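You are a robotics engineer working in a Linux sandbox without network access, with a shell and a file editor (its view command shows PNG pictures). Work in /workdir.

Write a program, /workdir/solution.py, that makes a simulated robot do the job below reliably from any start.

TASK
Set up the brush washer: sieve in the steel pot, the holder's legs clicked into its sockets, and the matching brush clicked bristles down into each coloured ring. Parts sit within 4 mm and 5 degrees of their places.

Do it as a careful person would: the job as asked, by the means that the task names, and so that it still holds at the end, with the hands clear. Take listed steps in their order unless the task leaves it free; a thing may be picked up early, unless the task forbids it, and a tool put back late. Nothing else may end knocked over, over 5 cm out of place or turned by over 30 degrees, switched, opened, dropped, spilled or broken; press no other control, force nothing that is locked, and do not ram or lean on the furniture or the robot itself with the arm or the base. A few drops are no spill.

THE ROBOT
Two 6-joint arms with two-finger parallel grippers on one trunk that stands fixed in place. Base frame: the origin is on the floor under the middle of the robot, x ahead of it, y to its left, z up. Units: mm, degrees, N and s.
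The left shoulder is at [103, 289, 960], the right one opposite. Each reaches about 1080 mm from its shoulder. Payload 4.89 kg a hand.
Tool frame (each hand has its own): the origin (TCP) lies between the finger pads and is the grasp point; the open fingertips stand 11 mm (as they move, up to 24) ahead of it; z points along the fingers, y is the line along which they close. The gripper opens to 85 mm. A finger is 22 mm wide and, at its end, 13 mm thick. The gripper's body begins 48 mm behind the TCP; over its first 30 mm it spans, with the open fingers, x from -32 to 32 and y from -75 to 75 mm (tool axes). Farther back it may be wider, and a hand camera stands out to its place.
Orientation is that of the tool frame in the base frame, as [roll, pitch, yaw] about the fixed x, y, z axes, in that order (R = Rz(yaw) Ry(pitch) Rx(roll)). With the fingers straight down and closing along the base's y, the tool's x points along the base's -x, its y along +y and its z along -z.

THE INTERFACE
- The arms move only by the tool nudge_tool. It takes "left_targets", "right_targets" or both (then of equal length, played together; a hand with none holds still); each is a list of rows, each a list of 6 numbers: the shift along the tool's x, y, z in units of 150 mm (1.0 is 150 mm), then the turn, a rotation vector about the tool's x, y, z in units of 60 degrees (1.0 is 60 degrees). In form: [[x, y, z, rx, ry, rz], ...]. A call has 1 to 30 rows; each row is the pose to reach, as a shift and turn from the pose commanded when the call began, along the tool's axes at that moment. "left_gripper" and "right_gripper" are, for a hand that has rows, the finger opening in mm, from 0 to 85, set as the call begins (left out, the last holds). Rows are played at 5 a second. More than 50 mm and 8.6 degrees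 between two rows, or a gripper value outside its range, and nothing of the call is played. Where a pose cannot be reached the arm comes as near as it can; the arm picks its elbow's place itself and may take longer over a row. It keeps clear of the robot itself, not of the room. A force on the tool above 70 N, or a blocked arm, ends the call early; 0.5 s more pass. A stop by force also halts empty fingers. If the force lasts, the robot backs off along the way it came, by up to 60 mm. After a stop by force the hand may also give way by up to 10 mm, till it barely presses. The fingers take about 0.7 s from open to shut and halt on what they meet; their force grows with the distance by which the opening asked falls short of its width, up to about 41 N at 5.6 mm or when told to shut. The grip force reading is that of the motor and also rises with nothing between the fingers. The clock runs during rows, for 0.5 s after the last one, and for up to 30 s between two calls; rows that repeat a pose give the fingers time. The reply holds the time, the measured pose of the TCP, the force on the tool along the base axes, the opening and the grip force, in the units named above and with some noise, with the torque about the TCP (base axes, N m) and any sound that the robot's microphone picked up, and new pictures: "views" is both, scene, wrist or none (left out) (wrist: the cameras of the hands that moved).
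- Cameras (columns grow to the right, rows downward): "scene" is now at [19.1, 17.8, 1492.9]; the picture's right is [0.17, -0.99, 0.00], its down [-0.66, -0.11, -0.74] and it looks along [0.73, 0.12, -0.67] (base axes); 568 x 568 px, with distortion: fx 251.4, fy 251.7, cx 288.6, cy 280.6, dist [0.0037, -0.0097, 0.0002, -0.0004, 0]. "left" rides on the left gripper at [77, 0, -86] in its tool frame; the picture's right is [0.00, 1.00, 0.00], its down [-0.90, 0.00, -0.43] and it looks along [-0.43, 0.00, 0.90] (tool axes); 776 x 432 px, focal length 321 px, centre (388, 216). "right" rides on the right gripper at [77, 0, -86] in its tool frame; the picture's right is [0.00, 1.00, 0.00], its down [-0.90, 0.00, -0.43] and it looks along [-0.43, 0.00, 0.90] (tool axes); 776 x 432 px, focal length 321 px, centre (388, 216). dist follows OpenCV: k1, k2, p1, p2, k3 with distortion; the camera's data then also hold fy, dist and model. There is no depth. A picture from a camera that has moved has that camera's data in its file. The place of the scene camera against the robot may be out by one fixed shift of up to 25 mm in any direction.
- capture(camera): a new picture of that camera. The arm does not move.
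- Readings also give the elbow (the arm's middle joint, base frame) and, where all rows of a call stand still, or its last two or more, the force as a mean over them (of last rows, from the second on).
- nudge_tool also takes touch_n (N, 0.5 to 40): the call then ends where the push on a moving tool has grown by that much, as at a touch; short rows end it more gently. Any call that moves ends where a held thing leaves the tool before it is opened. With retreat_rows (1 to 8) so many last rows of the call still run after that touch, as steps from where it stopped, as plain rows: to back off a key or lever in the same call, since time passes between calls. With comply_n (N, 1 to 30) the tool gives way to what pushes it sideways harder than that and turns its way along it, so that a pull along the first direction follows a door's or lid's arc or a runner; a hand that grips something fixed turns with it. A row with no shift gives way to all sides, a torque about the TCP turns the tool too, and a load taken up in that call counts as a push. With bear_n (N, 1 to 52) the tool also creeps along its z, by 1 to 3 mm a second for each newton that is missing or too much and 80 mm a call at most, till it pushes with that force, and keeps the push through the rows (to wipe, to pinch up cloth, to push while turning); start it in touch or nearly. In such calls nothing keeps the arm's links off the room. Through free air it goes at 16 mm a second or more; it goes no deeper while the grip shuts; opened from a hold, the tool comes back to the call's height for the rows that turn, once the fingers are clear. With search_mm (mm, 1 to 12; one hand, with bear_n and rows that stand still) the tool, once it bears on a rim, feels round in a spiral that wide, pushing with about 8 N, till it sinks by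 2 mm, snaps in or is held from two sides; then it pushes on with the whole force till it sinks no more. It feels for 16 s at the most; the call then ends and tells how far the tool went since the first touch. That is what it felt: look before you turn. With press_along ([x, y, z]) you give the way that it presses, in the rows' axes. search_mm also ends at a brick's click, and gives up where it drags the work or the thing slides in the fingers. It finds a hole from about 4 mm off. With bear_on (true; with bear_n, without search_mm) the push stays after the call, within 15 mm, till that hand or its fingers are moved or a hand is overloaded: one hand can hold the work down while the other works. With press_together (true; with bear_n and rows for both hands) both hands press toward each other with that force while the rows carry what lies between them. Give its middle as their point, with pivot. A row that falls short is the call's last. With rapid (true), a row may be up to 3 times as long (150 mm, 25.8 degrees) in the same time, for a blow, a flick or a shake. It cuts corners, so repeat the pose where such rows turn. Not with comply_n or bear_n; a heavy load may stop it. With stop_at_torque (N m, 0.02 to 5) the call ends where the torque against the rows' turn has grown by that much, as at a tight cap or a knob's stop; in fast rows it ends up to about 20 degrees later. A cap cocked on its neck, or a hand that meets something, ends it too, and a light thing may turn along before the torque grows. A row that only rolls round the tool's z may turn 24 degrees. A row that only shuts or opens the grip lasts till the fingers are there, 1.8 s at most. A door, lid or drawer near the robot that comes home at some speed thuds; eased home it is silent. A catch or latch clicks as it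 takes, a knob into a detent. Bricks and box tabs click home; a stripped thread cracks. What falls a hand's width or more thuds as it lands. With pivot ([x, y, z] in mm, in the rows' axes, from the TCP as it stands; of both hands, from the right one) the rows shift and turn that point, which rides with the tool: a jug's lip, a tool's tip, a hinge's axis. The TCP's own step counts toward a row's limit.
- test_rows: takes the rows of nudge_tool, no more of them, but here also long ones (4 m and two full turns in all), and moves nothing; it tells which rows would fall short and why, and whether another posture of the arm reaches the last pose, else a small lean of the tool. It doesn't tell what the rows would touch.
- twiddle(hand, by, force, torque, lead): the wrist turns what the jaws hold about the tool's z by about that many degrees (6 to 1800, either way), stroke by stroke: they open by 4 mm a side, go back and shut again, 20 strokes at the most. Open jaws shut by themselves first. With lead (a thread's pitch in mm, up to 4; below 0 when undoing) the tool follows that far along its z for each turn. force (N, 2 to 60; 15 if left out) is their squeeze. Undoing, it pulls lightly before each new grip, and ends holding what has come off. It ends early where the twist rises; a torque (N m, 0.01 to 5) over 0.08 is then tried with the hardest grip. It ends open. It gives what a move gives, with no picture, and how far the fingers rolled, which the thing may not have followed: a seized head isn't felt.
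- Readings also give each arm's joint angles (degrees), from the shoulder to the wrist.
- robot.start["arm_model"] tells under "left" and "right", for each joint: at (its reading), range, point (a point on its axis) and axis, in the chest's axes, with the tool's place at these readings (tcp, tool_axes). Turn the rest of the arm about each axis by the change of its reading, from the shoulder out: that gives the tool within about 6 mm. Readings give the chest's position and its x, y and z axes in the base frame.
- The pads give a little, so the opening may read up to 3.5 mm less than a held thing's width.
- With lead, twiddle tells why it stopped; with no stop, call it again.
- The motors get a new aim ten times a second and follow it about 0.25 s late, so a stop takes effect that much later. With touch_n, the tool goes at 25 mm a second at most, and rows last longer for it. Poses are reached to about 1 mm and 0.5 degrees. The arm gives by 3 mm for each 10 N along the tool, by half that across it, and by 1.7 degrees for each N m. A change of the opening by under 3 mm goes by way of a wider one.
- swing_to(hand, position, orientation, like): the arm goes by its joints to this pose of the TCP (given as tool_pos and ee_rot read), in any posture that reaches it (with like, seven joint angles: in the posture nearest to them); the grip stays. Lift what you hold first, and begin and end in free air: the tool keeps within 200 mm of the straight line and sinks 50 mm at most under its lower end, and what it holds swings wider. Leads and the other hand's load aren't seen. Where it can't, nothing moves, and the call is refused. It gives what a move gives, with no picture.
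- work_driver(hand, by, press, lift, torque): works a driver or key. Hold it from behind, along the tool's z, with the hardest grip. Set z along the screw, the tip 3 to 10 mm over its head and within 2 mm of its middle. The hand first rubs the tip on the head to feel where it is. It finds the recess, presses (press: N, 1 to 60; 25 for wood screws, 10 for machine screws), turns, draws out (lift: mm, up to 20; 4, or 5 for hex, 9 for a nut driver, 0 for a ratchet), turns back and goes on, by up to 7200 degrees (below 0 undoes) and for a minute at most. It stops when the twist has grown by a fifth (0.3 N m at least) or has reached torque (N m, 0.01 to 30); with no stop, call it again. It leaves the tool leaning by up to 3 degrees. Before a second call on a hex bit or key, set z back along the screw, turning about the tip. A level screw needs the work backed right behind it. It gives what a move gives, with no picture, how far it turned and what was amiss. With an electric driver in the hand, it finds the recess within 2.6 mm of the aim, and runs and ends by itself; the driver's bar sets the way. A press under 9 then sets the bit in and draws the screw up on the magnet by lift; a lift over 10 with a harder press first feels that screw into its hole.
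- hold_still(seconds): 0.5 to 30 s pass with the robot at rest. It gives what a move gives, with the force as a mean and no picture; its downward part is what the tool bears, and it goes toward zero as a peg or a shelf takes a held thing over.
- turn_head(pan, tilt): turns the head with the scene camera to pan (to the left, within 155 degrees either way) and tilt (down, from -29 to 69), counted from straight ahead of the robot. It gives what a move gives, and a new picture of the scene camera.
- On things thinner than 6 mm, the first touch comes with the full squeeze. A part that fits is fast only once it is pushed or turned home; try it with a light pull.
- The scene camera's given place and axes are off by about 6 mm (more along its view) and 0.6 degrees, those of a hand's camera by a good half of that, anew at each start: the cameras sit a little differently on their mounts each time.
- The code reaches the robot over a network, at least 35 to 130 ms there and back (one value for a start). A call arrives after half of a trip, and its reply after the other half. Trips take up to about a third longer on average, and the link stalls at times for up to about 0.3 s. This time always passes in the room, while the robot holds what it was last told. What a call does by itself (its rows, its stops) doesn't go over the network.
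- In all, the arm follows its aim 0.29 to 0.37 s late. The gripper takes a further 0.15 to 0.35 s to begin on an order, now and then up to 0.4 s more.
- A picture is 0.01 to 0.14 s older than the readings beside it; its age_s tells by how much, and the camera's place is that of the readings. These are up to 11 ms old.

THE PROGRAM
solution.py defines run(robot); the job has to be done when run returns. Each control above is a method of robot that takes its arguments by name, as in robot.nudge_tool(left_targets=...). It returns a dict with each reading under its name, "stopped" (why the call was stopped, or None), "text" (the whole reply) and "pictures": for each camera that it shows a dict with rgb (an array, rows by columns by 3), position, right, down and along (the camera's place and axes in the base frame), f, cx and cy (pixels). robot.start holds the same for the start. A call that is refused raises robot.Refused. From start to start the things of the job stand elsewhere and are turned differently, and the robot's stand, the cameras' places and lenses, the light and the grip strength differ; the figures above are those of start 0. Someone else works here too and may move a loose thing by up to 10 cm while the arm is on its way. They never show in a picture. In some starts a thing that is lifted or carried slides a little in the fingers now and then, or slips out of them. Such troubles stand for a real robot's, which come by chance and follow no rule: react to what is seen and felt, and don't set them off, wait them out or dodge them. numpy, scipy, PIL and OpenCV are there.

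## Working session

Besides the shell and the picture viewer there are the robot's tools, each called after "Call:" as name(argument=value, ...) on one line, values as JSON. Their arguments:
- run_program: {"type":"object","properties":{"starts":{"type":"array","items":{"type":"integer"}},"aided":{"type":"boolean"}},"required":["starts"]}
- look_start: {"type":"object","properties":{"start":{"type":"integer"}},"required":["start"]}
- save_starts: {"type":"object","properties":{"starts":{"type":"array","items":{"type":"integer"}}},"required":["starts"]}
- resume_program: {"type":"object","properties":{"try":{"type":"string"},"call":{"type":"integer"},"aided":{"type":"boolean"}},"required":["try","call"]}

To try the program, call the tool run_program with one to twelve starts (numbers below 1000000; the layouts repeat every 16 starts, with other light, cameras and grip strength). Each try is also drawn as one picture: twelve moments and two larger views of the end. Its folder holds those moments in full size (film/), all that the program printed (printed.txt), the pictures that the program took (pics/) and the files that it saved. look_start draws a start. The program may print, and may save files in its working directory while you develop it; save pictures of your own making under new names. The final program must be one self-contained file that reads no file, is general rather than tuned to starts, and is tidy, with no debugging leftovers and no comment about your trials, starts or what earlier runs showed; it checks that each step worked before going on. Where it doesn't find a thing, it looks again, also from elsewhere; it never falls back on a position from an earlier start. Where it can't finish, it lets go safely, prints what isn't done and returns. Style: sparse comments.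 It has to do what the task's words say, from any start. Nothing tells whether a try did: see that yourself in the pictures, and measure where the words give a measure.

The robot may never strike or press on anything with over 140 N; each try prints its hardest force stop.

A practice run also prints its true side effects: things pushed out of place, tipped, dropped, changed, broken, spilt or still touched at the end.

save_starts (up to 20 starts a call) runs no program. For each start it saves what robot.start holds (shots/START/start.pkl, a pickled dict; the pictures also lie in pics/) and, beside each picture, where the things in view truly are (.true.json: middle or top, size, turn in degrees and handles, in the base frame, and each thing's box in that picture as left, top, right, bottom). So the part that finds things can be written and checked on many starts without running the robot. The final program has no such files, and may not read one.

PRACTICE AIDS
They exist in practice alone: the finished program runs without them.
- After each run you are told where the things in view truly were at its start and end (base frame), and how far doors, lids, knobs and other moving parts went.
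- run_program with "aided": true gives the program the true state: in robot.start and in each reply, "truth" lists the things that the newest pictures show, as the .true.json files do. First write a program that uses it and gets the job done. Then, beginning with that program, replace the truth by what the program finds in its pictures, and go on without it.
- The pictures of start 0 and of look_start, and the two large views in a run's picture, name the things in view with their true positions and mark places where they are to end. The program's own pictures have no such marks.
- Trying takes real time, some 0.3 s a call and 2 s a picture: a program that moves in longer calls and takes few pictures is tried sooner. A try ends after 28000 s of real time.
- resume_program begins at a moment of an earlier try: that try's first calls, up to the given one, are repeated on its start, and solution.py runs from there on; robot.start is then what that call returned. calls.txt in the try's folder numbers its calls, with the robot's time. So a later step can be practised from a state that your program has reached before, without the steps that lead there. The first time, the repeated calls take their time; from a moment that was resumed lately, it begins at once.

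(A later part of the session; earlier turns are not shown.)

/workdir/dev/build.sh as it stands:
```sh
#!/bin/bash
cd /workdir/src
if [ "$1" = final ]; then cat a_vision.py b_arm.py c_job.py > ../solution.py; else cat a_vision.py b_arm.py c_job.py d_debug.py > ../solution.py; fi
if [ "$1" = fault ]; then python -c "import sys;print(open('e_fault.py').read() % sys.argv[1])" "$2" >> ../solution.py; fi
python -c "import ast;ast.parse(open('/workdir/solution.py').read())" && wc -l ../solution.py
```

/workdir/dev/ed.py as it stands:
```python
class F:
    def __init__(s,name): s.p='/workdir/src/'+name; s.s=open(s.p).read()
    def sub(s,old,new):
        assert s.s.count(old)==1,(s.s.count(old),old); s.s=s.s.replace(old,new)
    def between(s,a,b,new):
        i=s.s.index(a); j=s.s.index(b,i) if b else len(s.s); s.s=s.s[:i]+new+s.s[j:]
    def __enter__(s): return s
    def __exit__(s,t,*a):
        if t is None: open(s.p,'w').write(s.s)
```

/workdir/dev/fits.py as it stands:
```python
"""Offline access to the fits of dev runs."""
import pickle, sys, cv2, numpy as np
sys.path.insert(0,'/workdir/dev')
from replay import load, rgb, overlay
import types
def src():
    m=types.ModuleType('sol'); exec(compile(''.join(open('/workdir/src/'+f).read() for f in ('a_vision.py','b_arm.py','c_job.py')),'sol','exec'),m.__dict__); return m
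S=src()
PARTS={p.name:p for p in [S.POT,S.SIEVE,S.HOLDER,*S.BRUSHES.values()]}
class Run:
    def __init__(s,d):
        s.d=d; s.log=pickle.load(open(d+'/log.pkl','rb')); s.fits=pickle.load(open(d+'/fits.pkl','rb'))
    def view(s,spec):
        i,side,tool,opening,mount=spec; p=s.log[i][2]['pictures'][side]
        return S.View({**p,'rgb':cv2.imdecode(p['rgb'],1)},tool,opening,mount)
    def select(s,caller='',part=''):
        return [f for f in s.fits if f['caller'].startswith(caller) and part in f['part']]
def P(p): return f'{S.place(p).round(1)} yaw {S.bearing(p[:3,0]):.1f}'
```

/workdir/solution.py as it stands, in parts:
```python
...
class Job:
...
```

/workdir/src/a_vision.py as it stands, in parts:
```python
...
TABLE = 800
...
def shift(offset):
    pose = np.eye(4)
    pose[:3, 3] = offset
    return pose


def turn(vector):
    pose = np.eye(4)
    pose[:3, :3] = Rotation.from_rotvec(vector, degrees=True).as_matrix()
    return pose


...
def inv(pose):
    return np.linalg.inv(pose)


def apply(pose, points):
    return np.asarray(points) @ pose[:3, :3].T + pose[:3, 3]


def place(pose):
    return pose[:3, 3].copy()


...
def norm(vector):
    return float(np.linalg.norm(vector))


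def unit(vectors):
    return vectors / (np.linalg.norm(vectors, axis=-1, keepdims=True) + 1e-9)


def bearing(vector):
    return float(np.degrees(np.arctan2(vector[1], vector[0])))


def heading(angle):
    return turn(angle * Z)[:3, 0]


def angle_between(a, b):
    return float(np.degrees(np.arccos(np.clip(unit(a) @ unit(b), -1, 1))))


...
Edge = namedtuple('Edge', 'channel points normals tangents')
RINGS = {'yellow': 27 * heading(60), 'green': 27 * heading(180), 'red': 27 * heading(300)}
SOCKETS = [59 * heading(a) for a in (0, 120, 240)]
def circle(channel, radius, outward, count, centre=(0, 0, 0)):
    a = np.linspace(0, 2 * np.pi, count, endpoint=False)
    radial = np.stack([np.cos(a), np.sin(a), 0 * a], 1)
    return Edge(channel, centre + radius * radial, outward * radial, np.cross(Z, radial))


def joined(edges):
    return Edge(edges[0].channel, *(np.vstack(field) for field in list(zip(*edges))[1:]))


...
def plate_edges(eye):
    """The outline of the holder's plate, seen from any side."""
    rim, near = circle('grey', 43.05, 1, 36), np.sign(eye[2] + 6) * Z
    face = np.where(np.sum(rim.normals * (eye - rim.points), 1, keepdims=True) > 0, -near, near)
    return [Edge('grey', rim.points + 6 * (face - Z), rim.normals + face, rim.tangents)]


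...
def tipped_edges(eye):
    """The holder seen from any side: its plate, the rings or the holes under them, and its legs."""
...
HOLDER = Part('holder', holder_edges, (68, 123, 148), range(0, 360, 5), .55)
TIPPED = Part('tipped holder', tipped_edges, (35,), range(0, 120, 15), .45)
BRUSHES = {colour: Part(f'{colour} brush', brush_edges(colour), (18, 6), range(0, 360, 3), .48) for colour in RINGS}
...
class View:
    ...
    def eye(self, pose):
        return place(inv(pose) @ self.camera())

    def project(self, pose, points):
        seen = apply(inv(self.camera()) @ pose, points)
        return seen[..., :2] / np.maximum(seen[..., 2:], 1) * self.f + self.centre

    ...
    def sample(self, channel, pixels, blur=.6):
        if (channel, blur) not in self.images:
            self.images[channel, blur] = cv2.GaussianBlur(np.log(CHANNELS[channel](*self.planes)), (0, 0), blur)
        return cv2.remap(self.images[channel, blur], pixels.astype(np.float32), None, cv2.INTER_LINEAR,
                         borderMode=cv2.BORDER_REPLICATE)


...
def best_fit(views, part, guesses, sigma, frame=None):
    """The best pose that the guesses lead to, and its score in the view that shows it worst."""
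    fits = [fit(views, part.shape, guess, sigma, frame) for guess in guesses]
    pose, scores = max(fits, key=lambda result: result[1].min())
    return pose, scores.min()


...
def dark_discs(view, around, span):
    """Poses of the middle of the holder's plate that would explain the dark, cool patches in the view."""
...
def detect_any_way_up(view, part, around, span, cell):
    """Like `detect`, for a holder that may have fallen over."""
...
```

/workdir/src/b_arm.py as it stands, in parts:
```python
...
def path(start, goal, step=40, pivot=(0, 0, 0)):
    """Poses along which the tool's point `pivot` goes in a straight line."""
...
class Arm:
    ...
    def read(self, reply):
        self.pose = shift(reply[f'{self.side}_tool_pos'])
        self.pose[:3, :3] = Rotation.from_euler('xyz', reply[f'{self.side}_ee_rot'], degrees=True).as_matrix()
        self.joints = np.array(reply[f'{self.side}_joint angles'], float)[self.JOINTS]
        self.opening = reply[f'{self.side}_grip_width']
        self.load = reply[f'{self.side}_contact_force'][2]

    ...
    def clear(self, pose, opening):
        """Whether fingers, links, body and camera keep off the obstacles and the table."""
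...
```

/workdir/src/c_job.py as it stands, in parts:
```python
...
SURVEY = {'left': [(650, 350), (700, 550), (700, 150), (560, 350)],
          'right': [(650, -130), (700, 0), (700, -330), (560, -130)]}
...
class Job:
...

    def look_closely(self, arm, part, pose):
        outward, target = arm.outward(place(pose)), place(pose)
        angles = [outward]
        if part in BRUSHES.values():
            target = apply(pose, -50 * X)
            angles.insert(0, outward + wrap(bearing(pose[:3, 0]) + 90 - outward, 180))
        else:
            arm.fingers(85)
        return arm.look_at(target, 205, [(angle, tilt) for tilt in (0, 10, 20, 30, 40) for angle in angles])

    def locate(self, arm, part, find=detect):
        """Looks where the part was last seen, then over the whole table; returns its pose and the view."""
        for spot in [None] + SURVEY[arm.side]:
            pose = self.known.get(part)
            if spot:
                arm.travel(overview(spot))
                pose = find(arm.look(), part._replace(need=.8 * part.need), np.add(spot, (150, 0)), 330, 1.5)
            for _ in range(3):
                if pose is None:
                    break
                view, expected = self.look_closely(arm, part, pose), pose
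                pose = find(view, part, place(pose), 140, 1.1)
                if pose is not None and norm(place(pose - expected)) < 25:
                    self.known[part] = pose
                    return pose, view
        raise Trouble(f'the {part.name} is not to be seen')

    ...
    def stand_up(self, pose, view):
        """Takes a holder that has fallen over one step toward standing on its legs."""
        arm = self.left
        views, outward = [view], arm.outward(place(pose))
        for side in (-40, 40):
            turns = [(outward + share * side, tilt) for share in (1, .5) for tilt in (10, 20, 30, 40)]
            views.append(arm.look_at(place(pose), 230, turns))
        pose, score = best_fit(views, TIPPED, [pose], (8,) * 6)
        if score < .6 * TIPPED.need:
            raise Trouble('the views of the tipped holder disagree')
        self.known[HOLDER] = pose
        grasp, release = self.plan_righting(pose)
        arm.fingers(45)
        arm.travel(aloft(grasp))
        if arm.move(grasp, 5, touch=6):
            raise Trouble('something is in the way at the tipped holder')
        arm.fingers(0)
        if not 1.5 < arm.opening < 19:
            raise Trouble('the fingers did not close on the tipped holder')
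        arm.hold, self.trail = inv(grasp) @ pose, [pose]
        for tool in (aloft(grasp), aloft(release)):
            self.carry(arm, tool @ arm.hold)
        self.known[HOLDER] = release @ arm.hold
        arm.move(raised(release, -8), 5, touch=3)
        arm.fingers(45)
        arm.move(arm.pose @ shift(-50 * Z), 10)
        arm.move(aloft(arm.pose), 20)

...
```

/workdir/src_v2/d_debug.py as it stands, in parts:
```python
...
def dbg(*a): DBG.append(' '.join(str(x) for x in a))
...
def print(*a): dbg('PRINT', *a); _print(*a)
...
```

View /workdir/pics/tip.png

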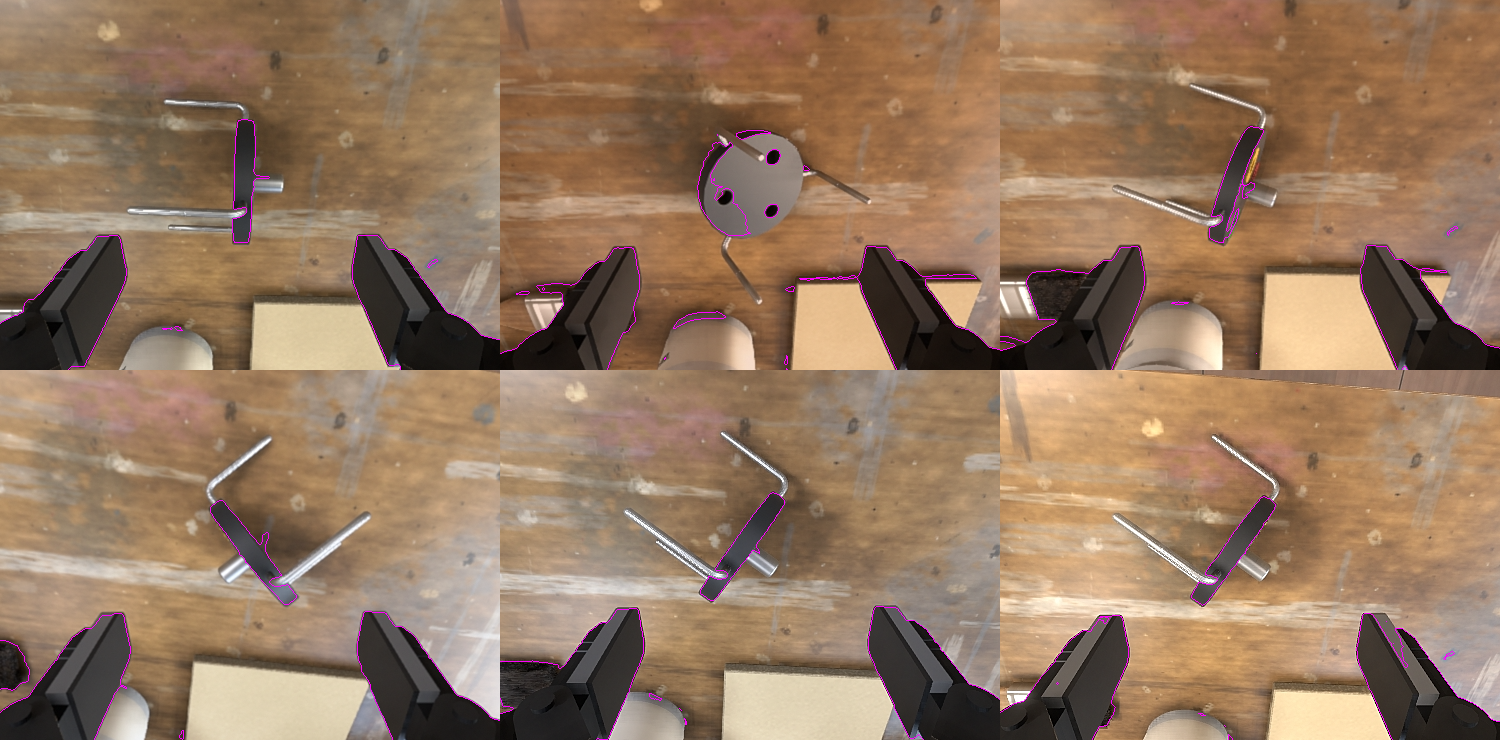

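```bash
cd /workdir && cat > /tmp/e7.py <<'EOF'
import sys; sys.path.insert(0,'/workdir/dev')
from ed import F
with F('a_vision.py') as f:
    f.between('def tipped_edges(eye):','BRUSH_PROFILE =','''def tipped_edges(eye):
    """The holder seen from any side: its plate, its legs, and the rings or the holes under them."""
    legs = np.array([socket + z * Z for socket in SOCKETS for z in range(-66, -12, 4)])
    crossing = (-6 - legs[:, 2:]) / (eye[2] - legs[:, 2:])
    legs = legs[(np.abs(crossing[:, 0] - .5) > .5) | (np.hypot(*(legs + crossing * (eye - legs)).T[:2]) > 48)]
    side = unit(np.cross(Z, eye - legs))
    edges = [joined([Edge('warm', legs + 2.7 * k * side, k * side, Z + 0 * legs) for k in (-1, 1)])]
    if abs(unit(eye)[2]) > .3:
        radius, outward, face = (12.05, -1, 0) if eye[2] > 0 else (6.3, 1, -12)
        edges.append(joined([circle('grey', radius, outward, 16, centre + face * Z) for centre in RINGS.values()]))
    return edges + [plate_edges(eye)[0]._replace(channel='warm')]


''')
    f.between('def dark_discs(','def detect_any_way_up','''def dark_discs(view, around, span, contrast):
    """Poses of the middle of the holder's plate that would explain the dark, cool patches in the view."""
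    plane, axis = shift([*around[:2], TABLE + TIPPED.heights[0]]), np.arange(-span - 45, span + 45, 1.5)
    grid = np.stack(np.broadcast_arrays(axis, axis[:, None], 0), -1)
    visible, warmth = view.visible(plane, grid), view.sample('warm', view.project(plane, grid), 1)
    dark = ndimage.binary_closing(visible & (warmth < np.median(warmth[visible]) - contrast), iterations=3)
    labels, count = ndimage.label(ndimage.binary_opening(ndimage.binary_fill_holes(dark), iterations=2))
    for patch in (grid[labels == i + 1] for i in range(count)):
        ray = view.eye(plane) - patch.mean(0)
        across = turn(unit(np.cross(Z, ray)) * angle_between(Z, ray))
        outline = apply(inv(across), patch)[:, :2]
        axes = np.linalg.eigh(np.cov(outline.T))[1]
        width, length = np.ptp(outline @ axes, axis=0) + 1.5
        centre = plane @ shift(patch.mean(0) + ray * max(0, 1 - 86 / length))
        if length > 65 and centre[2, 3] < TABLE + 140 and 1.5 ** 2 * len(patch) > .5 * width * length:
            tilt = np.degrees(np.arccos(min(width / length, 1))) + 8
            for side in (-1, 1):
                yield centre @ across @ turn(bearing(axes[:, 1]) * Z) @ turn(side * tilt * X)


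''')
    f.between('''    guesses = [disc @ turn(flip * X)''',None,'''    for contrast in (.7, .35):
        guesses = [disc @ turn(flip * X) @ turn(spin * Z) @ shift(6 * Z) for disc, flip, spin in
                   product(dark_discs(view, around, span, contrast), (0, 180), TIPPED.angles)]
        if guesses:
            pose, _ = best_fit([view], TIPPED, guesses, (8,) * 6)
            guesses = [pose @ turn(lean * heading(angle)) for lean in (5, 14) for angle in range(0, 360, 45)]
            pose, score = best_fit([view], TIPPED, guesses, (8,) * 6)
            if score > TIPPED.need:
                return pose
    return None
''')
EOF
python /tmp/e7.py; cat > dev/tip5.py <<'EOF'
import sys,time,re; sys.path.insert(0,'/workdir/dev')
from fits import *
from multiprocessing import Pool
np.set_printoptions(precision=2,suppress=True)
def cases():
    for s in (3,1,2,7,8,12):
        d=f'runs/016_start{s}'; L=open(d+'/dbg.txt').read().split('\n')
        k=[i for i,l in enumerate(L) if 'LAID' in l][0]; at=np.array(re.findall(r'[-\d.]+',L[k])[:3],float)
        e=[i for i,l in enumerate(L) if i>k and 'Trouble' in l][0]
        sp=iter(S.SURVEY['left'])
        for l in L[k:e]:
            if ' pic ' in l:
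                i=int(re.match(r'#(\d+)',l).group(1))
                if 'look_at' in l: yield d,i,at,140,at
                else: yield d,i,np.add(next(sp),(150,0)),330,at
    for d,i,a,sp,t in [('013_start58',100,(819,588),140,(943,571)),('013_start58',104,(850,550),330,(943,571)),('013_start58',102,(800,350),330,(943,571)),('011_start112',82,(830,413),140,(794,532)),('011_start112',84,(800,350),330,(794,532)),('013_start58',108,(710,350),330,(943,571))]:
        yield 'runs/'+d,i,np.array(a,float),sp,np.array(t,float)
RR={}
def one(c):
    d,i,around,span,at=c
    if d not in RR: RR.clear(); RR[d]=Run(d)
    R=RR[d]; v=R.view([v for f in R.fits for v in f['views'] if v[0]==i][0]); t=time.time()
    got=[]; bf=S.best_fit; det=S.detect
    def spy(*a,**k):
        r=bf(*a,**k)
        if len(a[2])==16: got.append(r)
        return r
    S.best_fit=spy; S.detect=lambda *a:None
    p=S.detect_any_way_up(v,S.HOLDER,around,span,1.1); S.best_fit=bf
    return f'{d[5:]} #{i} {span} {time.time()-t:.0f}s '+' | '.join(f'{s:.2f} off {np.linalg.norm(S.place(q)[:2]-at[:2]):.0f} z{q[2,3]:.0f} tilt{S.angle_between(q[:3,2],S.Z):.0f}' for q,s in got)+(' NONE' if p is None else '')
if __name__=='__main__':
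    with Pool(2) as p:
        for o in p.imap(one,list(cases())): print(o,flush=True)
EOF
OMP_NUM_THREADS=1 timeout 570 python dev/tip5.py
```

```text
016_start3 #132 140 4s 0.80 off 5 z843 tilt91
016_start3 #134 330 17s 0.80 off 7 z841 tilt90
016_start3 #137 140 3s 0.84 off 6 z843 tilt90
016_start3 #139 330 11s 0.71 off 6 z843 tilt90
016_start3 #142 140 4s 0.81 off 7 z844 tilt90
016_start3 #144 330 9s 0.55 off 8 z841 tilt89
016_start3 #147 140 3s 0.81 off 6 z843 tilt90
016_start3 #149 330 6s 0.77 off 7 z838 tilt89
016_start3 #152 140 2s 0.85 off 6 z843 tilt90
016_start1 #106 140 14s 0.16 off 17 z835 tilt123 | 0.21 off 142 z826 tilt135 NONE
016_start1 #108 330 31s 0.38 off 267 z927 tilt111 | 0.41 off 28 z844 tilt92 NONE
016_start1 #110 330 11s 0.74 off 4 z822 tilt151
016_start1 #113 140 15s 0.17 off 23 z839 tilt64 | 0.43 off 109 z836 tilt136 NONE
016_start1 #115 330 8s 0.53 off 472 z877 tilt135
016_start1 #117 330 4s 0.46 off 31 z829 tilt137
016_start2 #124 140 3s 0.59 off 5 z838 tilt78
016_start2 #126 330 6s 0.73 off 5 z846 tilt77
016_start2 #129 140 3s 0.62 off 3 z845 tilt78
016_start2 #131 330 6s 0.80 off 15 z826 tilt77
016_start2 #134 140 3s 0.60 off 3 z846 tilt78
016_start2 #136 330 11s 0.59 off 3 z840 tilt77
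016_start2 #139 140 4s 0.62 off 3 z843 tilt78
016_start2 #141 330 9s 0.74 off 7 z836 tilt78
016_start7 #121 140 4s 0.67 off 3 z835 tilt78
016_start7 #123 330 8s 0.85 off 2 z845 tilt78
016_start7 #125 330 9s 0.66 off 3 z841 tilt77
016_start7 #128 140 4s 0.72 off 3 z846 tilt77
016_start7 #130 330 19s 0.35 off 372 z915 tilt79 | 0.35 off 517 z849 tilt76 NONE
016_start7 #132 330 20s 0.32 off 348 z926 tilt83 | 0.29 off 259 z840 tilt128 NONE
016_start8 #141 140 4s 0.72 off 3 z839 tilt79
016_start8 #143 330 4s 0.69 off 10 z854 tilt77
016_start8 #146 140 3s 0.85 off 4 z837 tilt78
016_start8 #148 330 6s 0.74 off 5 z845 tilt80
016_start8 #150 330 11s 0.56 off 7 z848 tilt77
016_start8 #153 140 3s 0.80 off 4 z845 tilt78
016_start8 #155 330 6s 0.69 off 4 z846 tilt76
016_start8 #158 140 3s 0.68 off 4 z839 tilt75
016_start12 #153 140 2s 0.75 off 5 z840 tilt76
016_start12 #155 330 6s 0.77 off 4 z834 tilt78
016_start12 #158 140 2s 0.57 off 3 z849 tilt76
016_start12 #160 330 10s 0.75 off 2 z846 tilt78
016_start12 #163 140 2s 0.61 off 3 z845 tilt79
016_start12 #165 330 12s 0.63 off 9 z851 tilt76
016_start12 #168 140 3s 0.65 off 3 z840 tilt76
016_start12 #170 330 6s 0.76 off 9 z854 tilt76
016_start12 #173 140 3s 0.80 off 5 z838 tilt78
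013_start58 #100 140 5s 0.69 off 2 z820 tilt149
013_start58 #104 330 10s 0.59 off 13 z834 tilt148
013_start58 #102 330 7s 0.49 off 19 z835 tilt130
011_start112 #82 140 5s 0.87 off 1 z821 tilt149
011_start112 #84 330 10s 0.76 off 0 z822 tilt149
013_start58 #108 330 14s 0.34 off 585 z824 tilt132 | 0.35 off 324 z837 tilt34 NONE
```

```bash
cd /workdir && cat > /tmp/e8.py <<'EOF'
import sys; sys.path.insert(0,'/workdir/dev')
from ed import F
with F('a_vision.py') as f:
    f.sub("def dark_discs(view, around, span, contrast):","def grey_discs(view, around, span, channel, contrast):")
    f.sub("explain the dark, cool patches in the view","explain the patches that are low in a channel")
    f.sub("visible, warmth = view.visible(plane, grid), view.sample('warm', view.project(plane, grid), 1)","visible, level = view.visible(plane, grid), view.sample(channel, view.project(plane, grid), 1)")
    f.sub("dark = ndimage.binary_closing(visible & (warmth < np.median(warmth[visible]) - contrast), iterations=3)","low = ndimage.binary_closing(visible & (level < np.median(level[visible]) - contrast), iterations=3)")
    f.sub("binary_fill_holes(dark)","binary_fill_holes(low)")
    f.sub("for contrast in (.7, .35):","for channel, contrast in (('warm', .7), ('yellow', .17)):")
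    f.sub("dark_discs(view, around, span, contrast)","grey_discs(view, around, span, channel, contrast)")
    f.sub("range(0, 120, 15), .45)","range(0, 120, 15), .5)")
with F('c_job.py') as f:
    f.sub("score < .6 * TIPPED.need","score < .75 * TIPPED.need")
    f.sub('''    def look_closely(self, arm, part, pose):
        outward, target = arm.outward(place(pose)), place(pose)
''','''    def look_closely(self, arm, part, pose, side):
        outward, target = arm.outward(place(pose)) + side, place(pose)
''')
    f.sub("for spot in [None] + SURVEY[arm.side]:","for spot, side in zip([None] + SURVEY[arm.side], (0, 0, 30, -30, 0)):")
    f.sub("self.look_closely(arm, part, pose), pose","self.look_closely(arm, part, pose, side), pose")
EOF
python /tmp/e8.py; sed -i 's/for s in (3,1,2,7,8,12):/for s in map(int,sys.argv[1:]):/' dev/tip5.py; OMP_NUM_THREADS=1 timeout 570 python dev/tip5.py 1 7
```

```text
016_start1 #106 140 8s 0.16 off 17 z835 tilt123 | 0.75 off 3 z821 tilt152
016_start1 #108 330 8s 0.38 off 267 z927 tilt111 | 0.78 off 3 z821 tilt151
016_start1 #110 330 10s 0.74 off 4 z822 tilt151
016_start1 #113 140 10s 0.17 off 23 z839 tilt64 | 0.74 off 3 z821 tilt152
016_start1 #115 330 7s 0.53 off 472 z877 tilt135
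016_start1 #117 330 10s 0.46 off 31 z829 tilt137 | 0.74 off 3 z822 tilt151
016_start7 #121 140 4s 0.67 off 3 z835 tilt78
016_start7 #123 330 10s 0.85 off 2 z845 tilt78
016_start7 #125 330 9s 0.66 off 3 z841 tilt77
016_start7 #128 140 4s 0.72 off 3 z846 tilt77
016_start7 #130 330 22s 0.35 off 372 z915 tilt79 | 0.40 off 591 z842 tilt11 NONE
016_start7 #132 330 6s 0.32 off 348 z926 tilt83 NONE
013_start58 #100 140 5s 0.69 off 2 z820 tilt149
013_start58 #104 330 13s 0.59 off 13 z834 tilt148
013_start58 #102 330 16s 0.49 off 19 z835 tilt130 | 0.46 off 146 z825 tilt87 NONE
011_start112 #82 140 4s 0.87 off 1 z821 tilt149
011_start112 #84 330 13s 0.76 off 0 z822 tilt149
013_start58 #108 330 10s 0.34 off 585 z824 tilt132 | 0.12 off 350 z881 tilt102 NONE
```

```bash
cd /workdir && cat >> dev/tail_tip.py <<'EOF'
_locate = Job.locate
def _fast_locate(self, *a):
    try: return _locate(self, *a)
    except Trouble as t:
        if 'not to be seen' in str(t): raise RuntimeError('LOST')
        raise
Job.locate = _fast_locate
EOF
dev/build.sh && cat dev/tail_tip.py >> solution.py; awk 'length>120' src/[abc]*.py
```

```text
1172 ../solution.py
```

Call:
run_program(starts=[3,1,2,7,8,12,9,11], aided=true)

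```text
start 3: the program ran to its end; ended at 591 s after 193 calls; force stops 0; side effects: none; picture: runs/017_start3/film.png
truly, at the start (base frame, mm): steel pot middle [755.0, 112.0, 840.0], turned -154.0 degrees; round sieve middle [731.0, 297.0, 845.0], turned -111.0 degrees; brush holder middle [751.0, 445.0, 844.0], turned -95.0 degrees; red bristle brush middle [729.0, -128.0, 818.0], turned 171.0 degrees; yellow bristle brush middle [788.0, -137.0, 818.0], turned 171.0 degrees; green bristle brush middle [670.0, -119.0, 818.0], turned 171.0 degrees; brush rest middle [731.0, -115.0, 809.0], turned -99.0 degrees
truly, at the end (base frame, mm): steel pot middle [755.0, 112.0, 840.0], turned -154.0 degrees; round sieve middle [753.0, 119.0, 849.0], turned -124.0 degrees; brush holder middle [757.0, 126.0, 900.0], turned -34.0 degrees; red bristle brush middle [729.0, -128.0, 818.0], turned 171.0 degrees; yellow bristle brush middle [788.0, -137.0, 818.0], turned 171.0 degrees; green bristle brush middle [670.0, -119.0, 818.0], turned 171.0 degrees; brush rest middle [731.0, -115.0, 809.0], turned -99.0 degrees
truly, parts that move: orange clamp lever turns from 2 (shut) to 48 (open) degrees: 1.5 at the start, 1.5 to 1.5 on the way, 1.5 at the end
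STEP [742, 446, 867] tilt 0 az -161 knob 50@15 -> 38@-58 [742, 446, 844] tilt 80 az -90
STEP [743, 444, 845] tilt 78 az -90 leg 25@76 -> 46@23 [749, 391, 825] tilt 151 az -90
LAID [748.8 391.4 825.1] [ 0.   0.5 -0.9] wanted az -85
STEP [758, 391, 822] tilt 149 az -44 leg 21@-37 -> 90@93 [742, 446, 844] tilt 80 az -0
STEP [743, 447, 846] tilt 78 az 0 leg 32@0 -> 70@180 [742, 446, 868] tilt 0 az 9
The brush washer is set up.
calls 194 cpu 287

start 1: the program ran to its end; ended at 557 s after 145 calls; force stops 0; side effects: none; picture: runs/017_start1/film.png
truly, at the start (base frame, mm): steel pot middle [850.0, 115.0, 840.0], turned 124.0 degrees; round sieve middle [826.0, 287.0, 845.0], turned 157.0 degrees; brush holder middle [902.0, 444.0, 844.0], turned -16.0 degrees; red bristle brush middle [867.0, -109.0, 818.0], turned 174.0 degrees; yellow bristle brush middle [927.0, -115.0, 818.0], turned 174.0 degrees; green bristle brush middle [808.0, -104.0, 818.0], turned 174.0 degrees; brush rest middle [868.0, -96.0, 809.0], turned -96.0 degrees
truly, at the end (base frame, mm): steel pot middle [850.0, 115.0, 840.0], turned 124.0 degrees; round sieve middle [856.0, 120.0, 849.0], turned 147.0 degrees; brush holder middle [916.0, 416.0, 836.0], turned 81.0 degrees; red bristle brush middle [867.0, -109.0, 818.0], turned 174.0 degrees; yellow bristle brush middle [927.0, -115.0, 818.0], turned 174.0 degrees; green bristle brush middle [808.0, -104.0, 818.0], turned 174.0 degrees; gesso tub lid middle [1080.0, 370.0, 884.0], turned 0.0 degrees; gesso tub middle [1080.0, 370.0, 843.0], turned 0.0 degrees; canvas panel middle [1075.0, 550.0, 806.0], turned 90.0 degrees; paint brush middle [1025.0, 180.0, 808.0], turned 92.0 degrees; steel parts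 dish middle [1150.0, 170.0, 821.0], turned 90.0 degrees; wooden mallet middle [1260.0, 440.0, 830.0], turned 90.0 degrees
truly, parts that move: orange clamp lever turns from 2 (shut) to 48 (open) degrees: 1.5 at the start, 1.5 to 1.5 on the way, 1.5 at the end
STEP [900, 436, 868] tilt 0 az 87 knob 50@35 -> 47@86 [900, 436, 844] tilt 80 az 105
STEP [898, 441, 845] tilt 78 az 105 leg 25@-61 -> 46@-23 [877, 414, 825] tilt 151 az 90
LAID [877.  414.4 825.1] [-0.  -0.5 -0.9] wanted az 102
STEP [873, 416, 822] tilt 152 az 87 leg 38@92 -> 27@77 [900, 436, 844] tilt 80 az -30
ble(f'the {part.name} is not to be seen')
<run_path>.Trouble: the holder is not to be seen

During handling of the above exception, another exception occurred:

Traceback (most recent call last):
  File "solution.py", line 1169, in run
    try: _run(rec)
         ~~~~^^^^^
  File "solution.py", line 1119, in run
    undone = job.do()
  File "solution.py", line 1102, in do
    if not self.persist(self.holder):
           ~~~~~~~~~~~~^^^^^^^^^^^^^
  File "solution.py", line 788, in persist
    if step(*args):
       ~~~~^^^^^^^
  File "solution.py", line 955, in holder
    pose, view = self.locate(self.left, HOLDER, detect_any_way_up)
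                 ~~~~~~~~~~~^^^^^^^^^^^^^^^^^^^^^^^^^^^^^^^^^^^^^^
  File "solution.py", line 1210, in _fast_locate
    if 'not to be seen' in str(t): raise RuntimeError('LOST')
                                   ^^^^^^^^^^^^^^^^^^^^^^^^^^
RuntimeError: LOST

calls 146 cpu 389

start 2: the program ran to its end; ended at 715 s after 228 calls; force stops 0; side effects: none; picture: runs/017_start2/film.png
truly, at the start (base frame, mm): steel pot middle [812.0, 107.0, 840.0], turned -85.0 degrees; round sieve middle [818.0, 264.0, 845.0], turned -46.0 degrees; brush holder middle [826.0, 450.0, 844.0], turned 31.0 degrees; red bristle brush middle [839.0, -92.0, 818.0], turned 175.0 degrees; yellow bristle brush middle [899.0, -96.0, 818.0], turned 175.0 degrees; green bristle brush middle [779.0, -87.0, 818.0], turned 175.0 degrees
truly, at the end (base frame, mm): steel pot middle [812.0, 107.0, 840.0], turned -85.0 degrees; round sieve middle [805.0, 106.0, 849.0], turned -54.0 degrees; brush holder middle [815.0, 107.0, 900.0], turned -86.0 degrees; red bristle brush middle [839.0, -92.0, 818.0], turned 175.0 degrees; yellow bristle brush middle [899.0, -96.0, 818.0], turned 175.0 degrees; green bristle brush middle [779.0, -87.0, 818.0], turned 175.0 degrees
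truly, parts that move: orange clamp lever turns from 2 (shut) to 48 (open) degrees: 1.5 at the start, 1.5 to 1.5 on the way, 1.5 at the end
STEP [831, 442, 867] tilt 0 az -145 knob 50@21 -> 38@-73 [831, 442, 844] tilt 80 az -105
setup the views of the tipped holder disagree
STEP [831, 439, 845] tilt 78 az -105 leg 25@61 -> 46@23 [876, 402, 825] tilt 151 az -90
LAID [875.7 402.3 825.1] [ 0.   0.5 -0.9] wanted az -101
STEP [880, 404, 821] tilt 149 az -67 leg 21@-72 -> 51@-86 [831, 442, 844] tilt 80 az 0
STEP [834, 442, 846] tilt 78 az 1 leg 31@-7 -> 70@125 [831, 442, 868] tilt 0 az -46
Trouble: the part slipped out of the fingers
STEP [885, 406, 821] tilt 149 az -41 leg 21@-38 -> 70@88 [831, 442, 844] tilt 80 az 0
STEP [829, 448, 844] tilt 91 az -1 leg 19@-6 -> 70@125 [831, 442, 868] tilt 0 az 65
The brush washer is set up.
calls 229 cpu 380

start 7: the program ran to its end; ended at 585 s after 194 calls; force stops 0; side effects: none; picture: runs/017_start7/film.png
truly, at the start (base frame, mm): steel pot middle [836.0, 176.0, 840.0], turned -105.0 degrees; round sieve middle [830.0, 399.0, 845.0], turned -56.0 degrees; brush holder middle [842.0, 540.0, 844.0], turned 92.0 degrees; red bristle brush middle [857.0, -60.0, 818.0], turned -164.0 degrees; yellow bristle brush middle [915.0, -44.0, 818.0], turned -164.0 degrees; green bristle brush middle [799.0, -76.0, 818.0], turned -164.0 degrees
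truly, at the end (base frame, mm): steel pot middle [836.0, 176.0, 840.0], turned -105.0 degrees; round sieve middle [829.0, 177.0, 849.0], turned -72.0 degrees; brush holder middle [823.0, 172.0, 900.0], turned 135.0 degrees; red bristle brush middle [857.0, -60.0, 818.0], turned -164.0 degrees; yellow bristle brush middle [915.0, -44.0, 818.0], turned -164.0 degrees; green bristle brush middle [799.0, -76.0, 818.0], turned -164.0 degrees
truly, parts that move: orange clamp lever turns from 2 (shut) to 48 (open) degrees: 1.5 at the start, 1.5 to 1.5 on the way, 1.5 at the end
STEP [851, 540, 868] tilt 0 az -94 knob 50@42 -> 38@103 [851, 540, 844] tilt 80 az 135
setup the views of the tipped holder disagree
STEP [850, 542, 846] tilt 77 az 135 leg 25@-60 -> 65@68 [878, 389, 825] tilt 151 az 150
LAID [878.  389.1 825.1] [ 0.4 -0.2 -0.9] wanted az 136
STEP [875, 385, 822] tilt 150 az 169 leg 22@-79 -> 20@82 [851, 540, 844] tilt 80 az -45
STEP [853, 537, 846] tilt 78 az -44 knob 30@-36 -> 70@10 [851, 540, 868] tilt 0 az 120
The brush washer is set up.
calls 195 cpu 331

start 8: the program ran to its end; ended at 726 s after 213 calls; force stops 0; side effects: none; picture: runs/017_start8/film.png
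truly, at the start (base frame, mm): steel pot middle [844.0, 123.0, 840.0], turned -83.0 degrees; round sieve middle [900.0, 281.0, 845.0], turned -4.0 degrees; brush holder middle [851.0, 474.0, 844.0], turned -119.0 degrees; red bristle brush middle [846.0, -118.0, 818.0], turned -176.0 degrees; yellow bristle brush middle [905.0, -114.0, 818.0], turned -176.0 degrees; green bristle brush middle [786.0, -123.0, 818.0], turned -176.0 degrees; brush rest middle [844.0, -105.0, 809.0], turned -86.0 degrees
truly, at the end (base frame, mm): steel pot middle [844.0, 123.0, 840.0], turned -83.0 degrees; round sieve middle [837.0, 122.0, 849.0], turned -12.0 degrees; brush holder middle [831.0, 129.0, 900.0], turned 37.0 degrees; red bristle brush middle [846.0, -118.0, 818.0], turned -176.0 degrees; yellow bristle brush middle [905.0, -114.0, 818.0], turned -176.0 degrees; green bristle brush middle [786.0, -123.0, 818.0], turned -176.0 degrees; brush rest middle [844.0, -105.0, 809.0], turned -86.0 degrees
truly, parts that move: orange clamp lever turns from 2 (shut) to 48 (open) degrees: 1.5 at the start, 1.5 to 1.5 on the way, 1.5 at the end
STEP [843, 479, 868] tilt 0 az 92 knob 50@-9 -> 38@-88 [843, 479, 844] tilt 80 az -120
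STEP [841, 478, 846] tilt 77 az -120 leg 25@75 -> 65@-68 [859, 360, 825] tilt 151 az -150
setup the part slipped out of the fingers
STEP [788, 448, 822] tilt 149 az 168 leg 21@3 -> 31@20 [859, 360, 825] tilt 151 az -120
LAID [858.6 359.7 825.1] [ 0.2  0.4 -0.9] wanted az -125
STEP [859, 361, 822] tilt 150 az -149 leg 34@-107 -> 27@-77 [843, 479, 844] tilt 80 az 30
STEP [843, 482, 846] tilt 78 az 31 leg 30@39 -> 70@-110 [843, 479, 868] tilt 0 az 23
The brush washer is set up.
calls 214 cpu 415

start 12: the program ran to its end; ended at 348 s after 126 calls; force stops 0; side effects: none; picture: runs/017_start12/film.png
truly, at the start (base frame, mm): steel pot middle [694.0, 163.0, 840.0], turned 88.0 degrees; round sieve middle [785.0, 306.0, 845.0], turned -38.0 degrees; brush holder middle [717.0, 476.0, 844.0], turned 43.0 degrees; red bristle brush middle [755.0, -84.0, 818.0], turned -153.0 degrees; yellow bristle brush middle [808.0, -57.0, 818.0], turned -153.0 degrees; green bristle brush middle [701.0, -110.0, 818.0], turned -153.0 degrees; brush rest middle [748.0, -72.0, 809.0], turned -63.0 degrees
truly, at the end (base frame, mm): steel pot middle [694.0, 164.0, 840.0], turned 88.0 degrees; round sieve middle [702.0, 164.0, 849.0], turned -50.0 degrees; brush holder middle [746.0, 477.0, 849.0], turned -75.0 degrees; red bristle brush middle [755.0, -84.0, 818.0], turned -153.0 degrees; yellow bristle brush middle [808.0, -57.0, 818.0], turned -153.0 degrees; green bristle brush middle [701.0, -110.0, 818.0], turned -153.0 degrees; gesso tub lid middle [980.0, 420.0, 884.0], turned 0.0 degrees; canvas panel middle [975.0, 600.0, 806.0], turned 90.0 degrees; gesso tub middle [980.0, 420.0, 843.0], turned 0.0 degrees; paint brush middle [925.0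, 230.0, 808.0], turned 92.0 degrees; brush rest middle [748.0, -72.0, 809.0], turned -63.0 degrees; wooden mallet middle [1160.0, 490.0, 830.0], turned 90.0 degrees; hand brush middle [1060.0, 820.0, 839.0], turned 105.0 degrees
truly, parts that move: orange clamp lever turns from 2 (shut) to 48 (open) degrees: 1.5 at the start, 1.5 to 1.5 on the way, 1.5 at the end
STEP [724, 470, 867] tilt 0 az 143 knob 50@33 -> 38@-88 [723, 470, 844] tilt 80 az -120
STEP [723, 471, 846] tilt 78 az -119 leg 27@63 -> 56@126 [728, 328, 825] tilt 151 az -135
LAID [727.6 327.8 825.1] [ 0.3  0.3 -0.9] wanted az -117
STEP [719, 333, 822] tilt 150 az 178 leg 25@-117 -> 27@-92 [723, 470, 844] tilt 80 az 15
Trouble: the left hand cannot get a view
Trouble: the left hand cannot get a view
Trouble: the left hand cannot get a view
Trouble: the left hand cannot get a view
Trouble: the left hand cannot get a view
Trouble: the left hand cannot get a view
Trouble: the left hand cannot get a view
Trouble: the left hand cannot get a view
Trouble: the left hand cannot get a view
Trouble: the left hand cannot get a view
Trouble: the left hand cannot get a view
Not done: the holder is not clicked in; the yellow brush is not clicked into its ring; the green brush is not clicked into its ring; the red brush is not clicked into its ring
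calls 127 cpu 189

start 9: the program ran to its end; ended at 523 s after 190 calls; force stops 0; side effects: none; picture: runs/017_start9/film.png
truly, at the start (base frame, mm): steel pot middle [811.0, 224.0, 840.0], turned 53.0 degrees; round sieve middle [821.0, 404.0, 845.0], turned 24.0 degrees; brush holder middle [819.0, 561.0, 844.0], turned -39.0 degrees; red bristle brush middle [797.0, -20.0, 818.0], turned 172.0 degrees; yellow bristle brush middle [856.0, -28.0, 818.0], turned 172.0 degrees; green bristle brush middle [737.0, -11.0, 818.0], turned 172.0 degrees; brush rest middle [798.0, -6.0, 809.0], turned -98.0 degrees
truly, at the end (base frame, mm): steel pot middle [811.0, 225.0, 840.0], turned 53.0 degrees; round sieve middle [818.0, 221.0, 849.0], turned 10.0 degrees; brush holder middle [825.0, 224.0, 900.0], turned -68.0 degrees; red bristle brush middle [797.0, -20.0, 818.0], turned 172.0 degrees; yellow bristle brush middle [856.0, -28.0, 818.0], turned 172.0 degrees; green bristle brush middle [737.0, -11.0, 818.0], turned 172.0 degrees
truly, parts that move: orange clamp lever turns from 2 (shut) to 48 (open) degrees: 1.5 at the start, 1.5 to 1.5 on the way, 1.5 at the end
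STEP [748, 522, 868] tilt 0 az -28 knob 50@-125 -> 50@-15 [748, 522, 844] tilt 80 az -15
STEP [755, 523, 846] tilt 78 az -15 leg 60@123 -> 31@-63 [799, 385, 825] tilt 151 az -15
LAID [799.4 384.6 825.1] [-0.5  0.1 -0.9] wanted az -26
STEP [802, 388, 821] tilt 149 az 4 leg 40@-0 -> 45@-101 [748, 522, 844] tilt 80 az 15
STEP [750, 524, 846] tilt 78 az 15 leg 32@15 -> 70@165 [748, 522, 868] tilt 0 az -42
The brush washer is set up.
calls 191 cpu 219

start 11: the program ran to its end; ended at 568 s after 154 calls; force stops 0; side effects: none; picture: runs/017_start11/film.png
truly, at the start (base frame, mm): steel pot middle [793.0, 120.0, 840.0], turned -146.0 degrees; round sieve middle [855.0, 328.0, 845.0], turned 101.0 degrees; brush holder middle [799.0, 486.0, 844.0], turned 2.0 degrees; red bristle brush middle [809.0, -117.0, 818.0], turned -157.0 degrees; yellow bristle brush middle [864.0, -93.0, 818.0], turned -157.0 degrees; green bristle brush middle [754.0, -140.0, 818.0], turned -157.0 degrees; brush rest middle [803.0, -104.0, 809.0], turned -67.0 degrees
truly, at the end (base frame, mm): steel pot middle [793.0, 120.0, 840.0], turned -146.0 degrees; round sieve middle [790.0, 126.0, 849.0], turned 86.0 degrees; brush holder middle [815.0, 497.0, 836.0], turned 99.0 degrees; red bristle brush middle [809.0, -117.0, 818.0], turned -157.0 degrees; yellow bristle brush middle [864.0, -93.0, 818.0], turned -157.0 degrees; green bristle brush middle [754.0, -140.0, 818.0], turned -157.0 degrees; gesso tub lid middle [1030.0, 370.0, 884.0], turned 0.0 degrees; gesso tub middle [1030.0, 370.0, 843.0], turned 0.0 degrees; canvas panel middle [1025.0, 550.0, 806.0], turned 90.0 degrees; paint brush middle [975.0, 180.0, 808.0], turned 92.0 degrees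; brush rest middle [803.0, -104.0, 809.0], turned -67.0 degrees
truly, parts that move: orange clamp lever turns from 2 (shut) to 48 (open) degrees: 1.5 at the start, 1.5 to 1.5 on the way, 1.5 at the end
STEP [800, 476, 868] tilt 0 az 112 knob 50@-7 -> 38@-88 [799, 476, 844] tilt 80 az -120
setup the part slipped out of the fingers
STEP [799, 475, 867] tilt 0 az 128 knob 50@-8 -> 38@-88 [799, 476, 844] tilt 80 az -120
STEP [798, 473, 846] tilt 78 az -120 leg 25@74 -> 65@-68 [876, 467, 825] tilt 151 az -150
setup the part slipped out of the fingers
LAID [797.8 472.8 846. ] [0.5 0.8 0.2] wanted az -117
STEP [745, 435, 821] tilt 150 az 175 leg 27@114 -> 27@-77 [799, 476, 844] tilt 80 az 30
ble(f'the {part.name} is not to be seen')
<run_path>.Trouble: the holder is not to be seen

During handling of the above exception, another exception occurred:

Traceback (most recent call last):
  File "solution.py", line 1169, in run
    try: _run(rec)
         ~~~~^^^^^
  File "solution.py", line 1119, in run
    undone = job.do()
  File "solution.py", line 1102, in do
    if not self.persist(self.holder):
           ~~~~~~~~~~~~^^^^^^^^^^^^^
  File "solution.py", line 788, in persist
    if step(*args):
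       ~~~~^^^^^^^
  File "solution.py", line 955, in holder
    pose, view = self.locate(self.left, HOLDER, detect_any_way_up)
                 ~~~~~~~~~~~^^^^^^^^^^^^^^^^^^^^^^^^^^^^^^^^^^^^^^
  File "solution.py", line 1210, in _fast_locate
    if 'not to be seen' in str(t): raise RuntimeError('LOST')
                                   ^^^^^^^^^^^^^^^^^^^^^^^^^^
RuntimeError: LOST

calls 155 cpu 437
```

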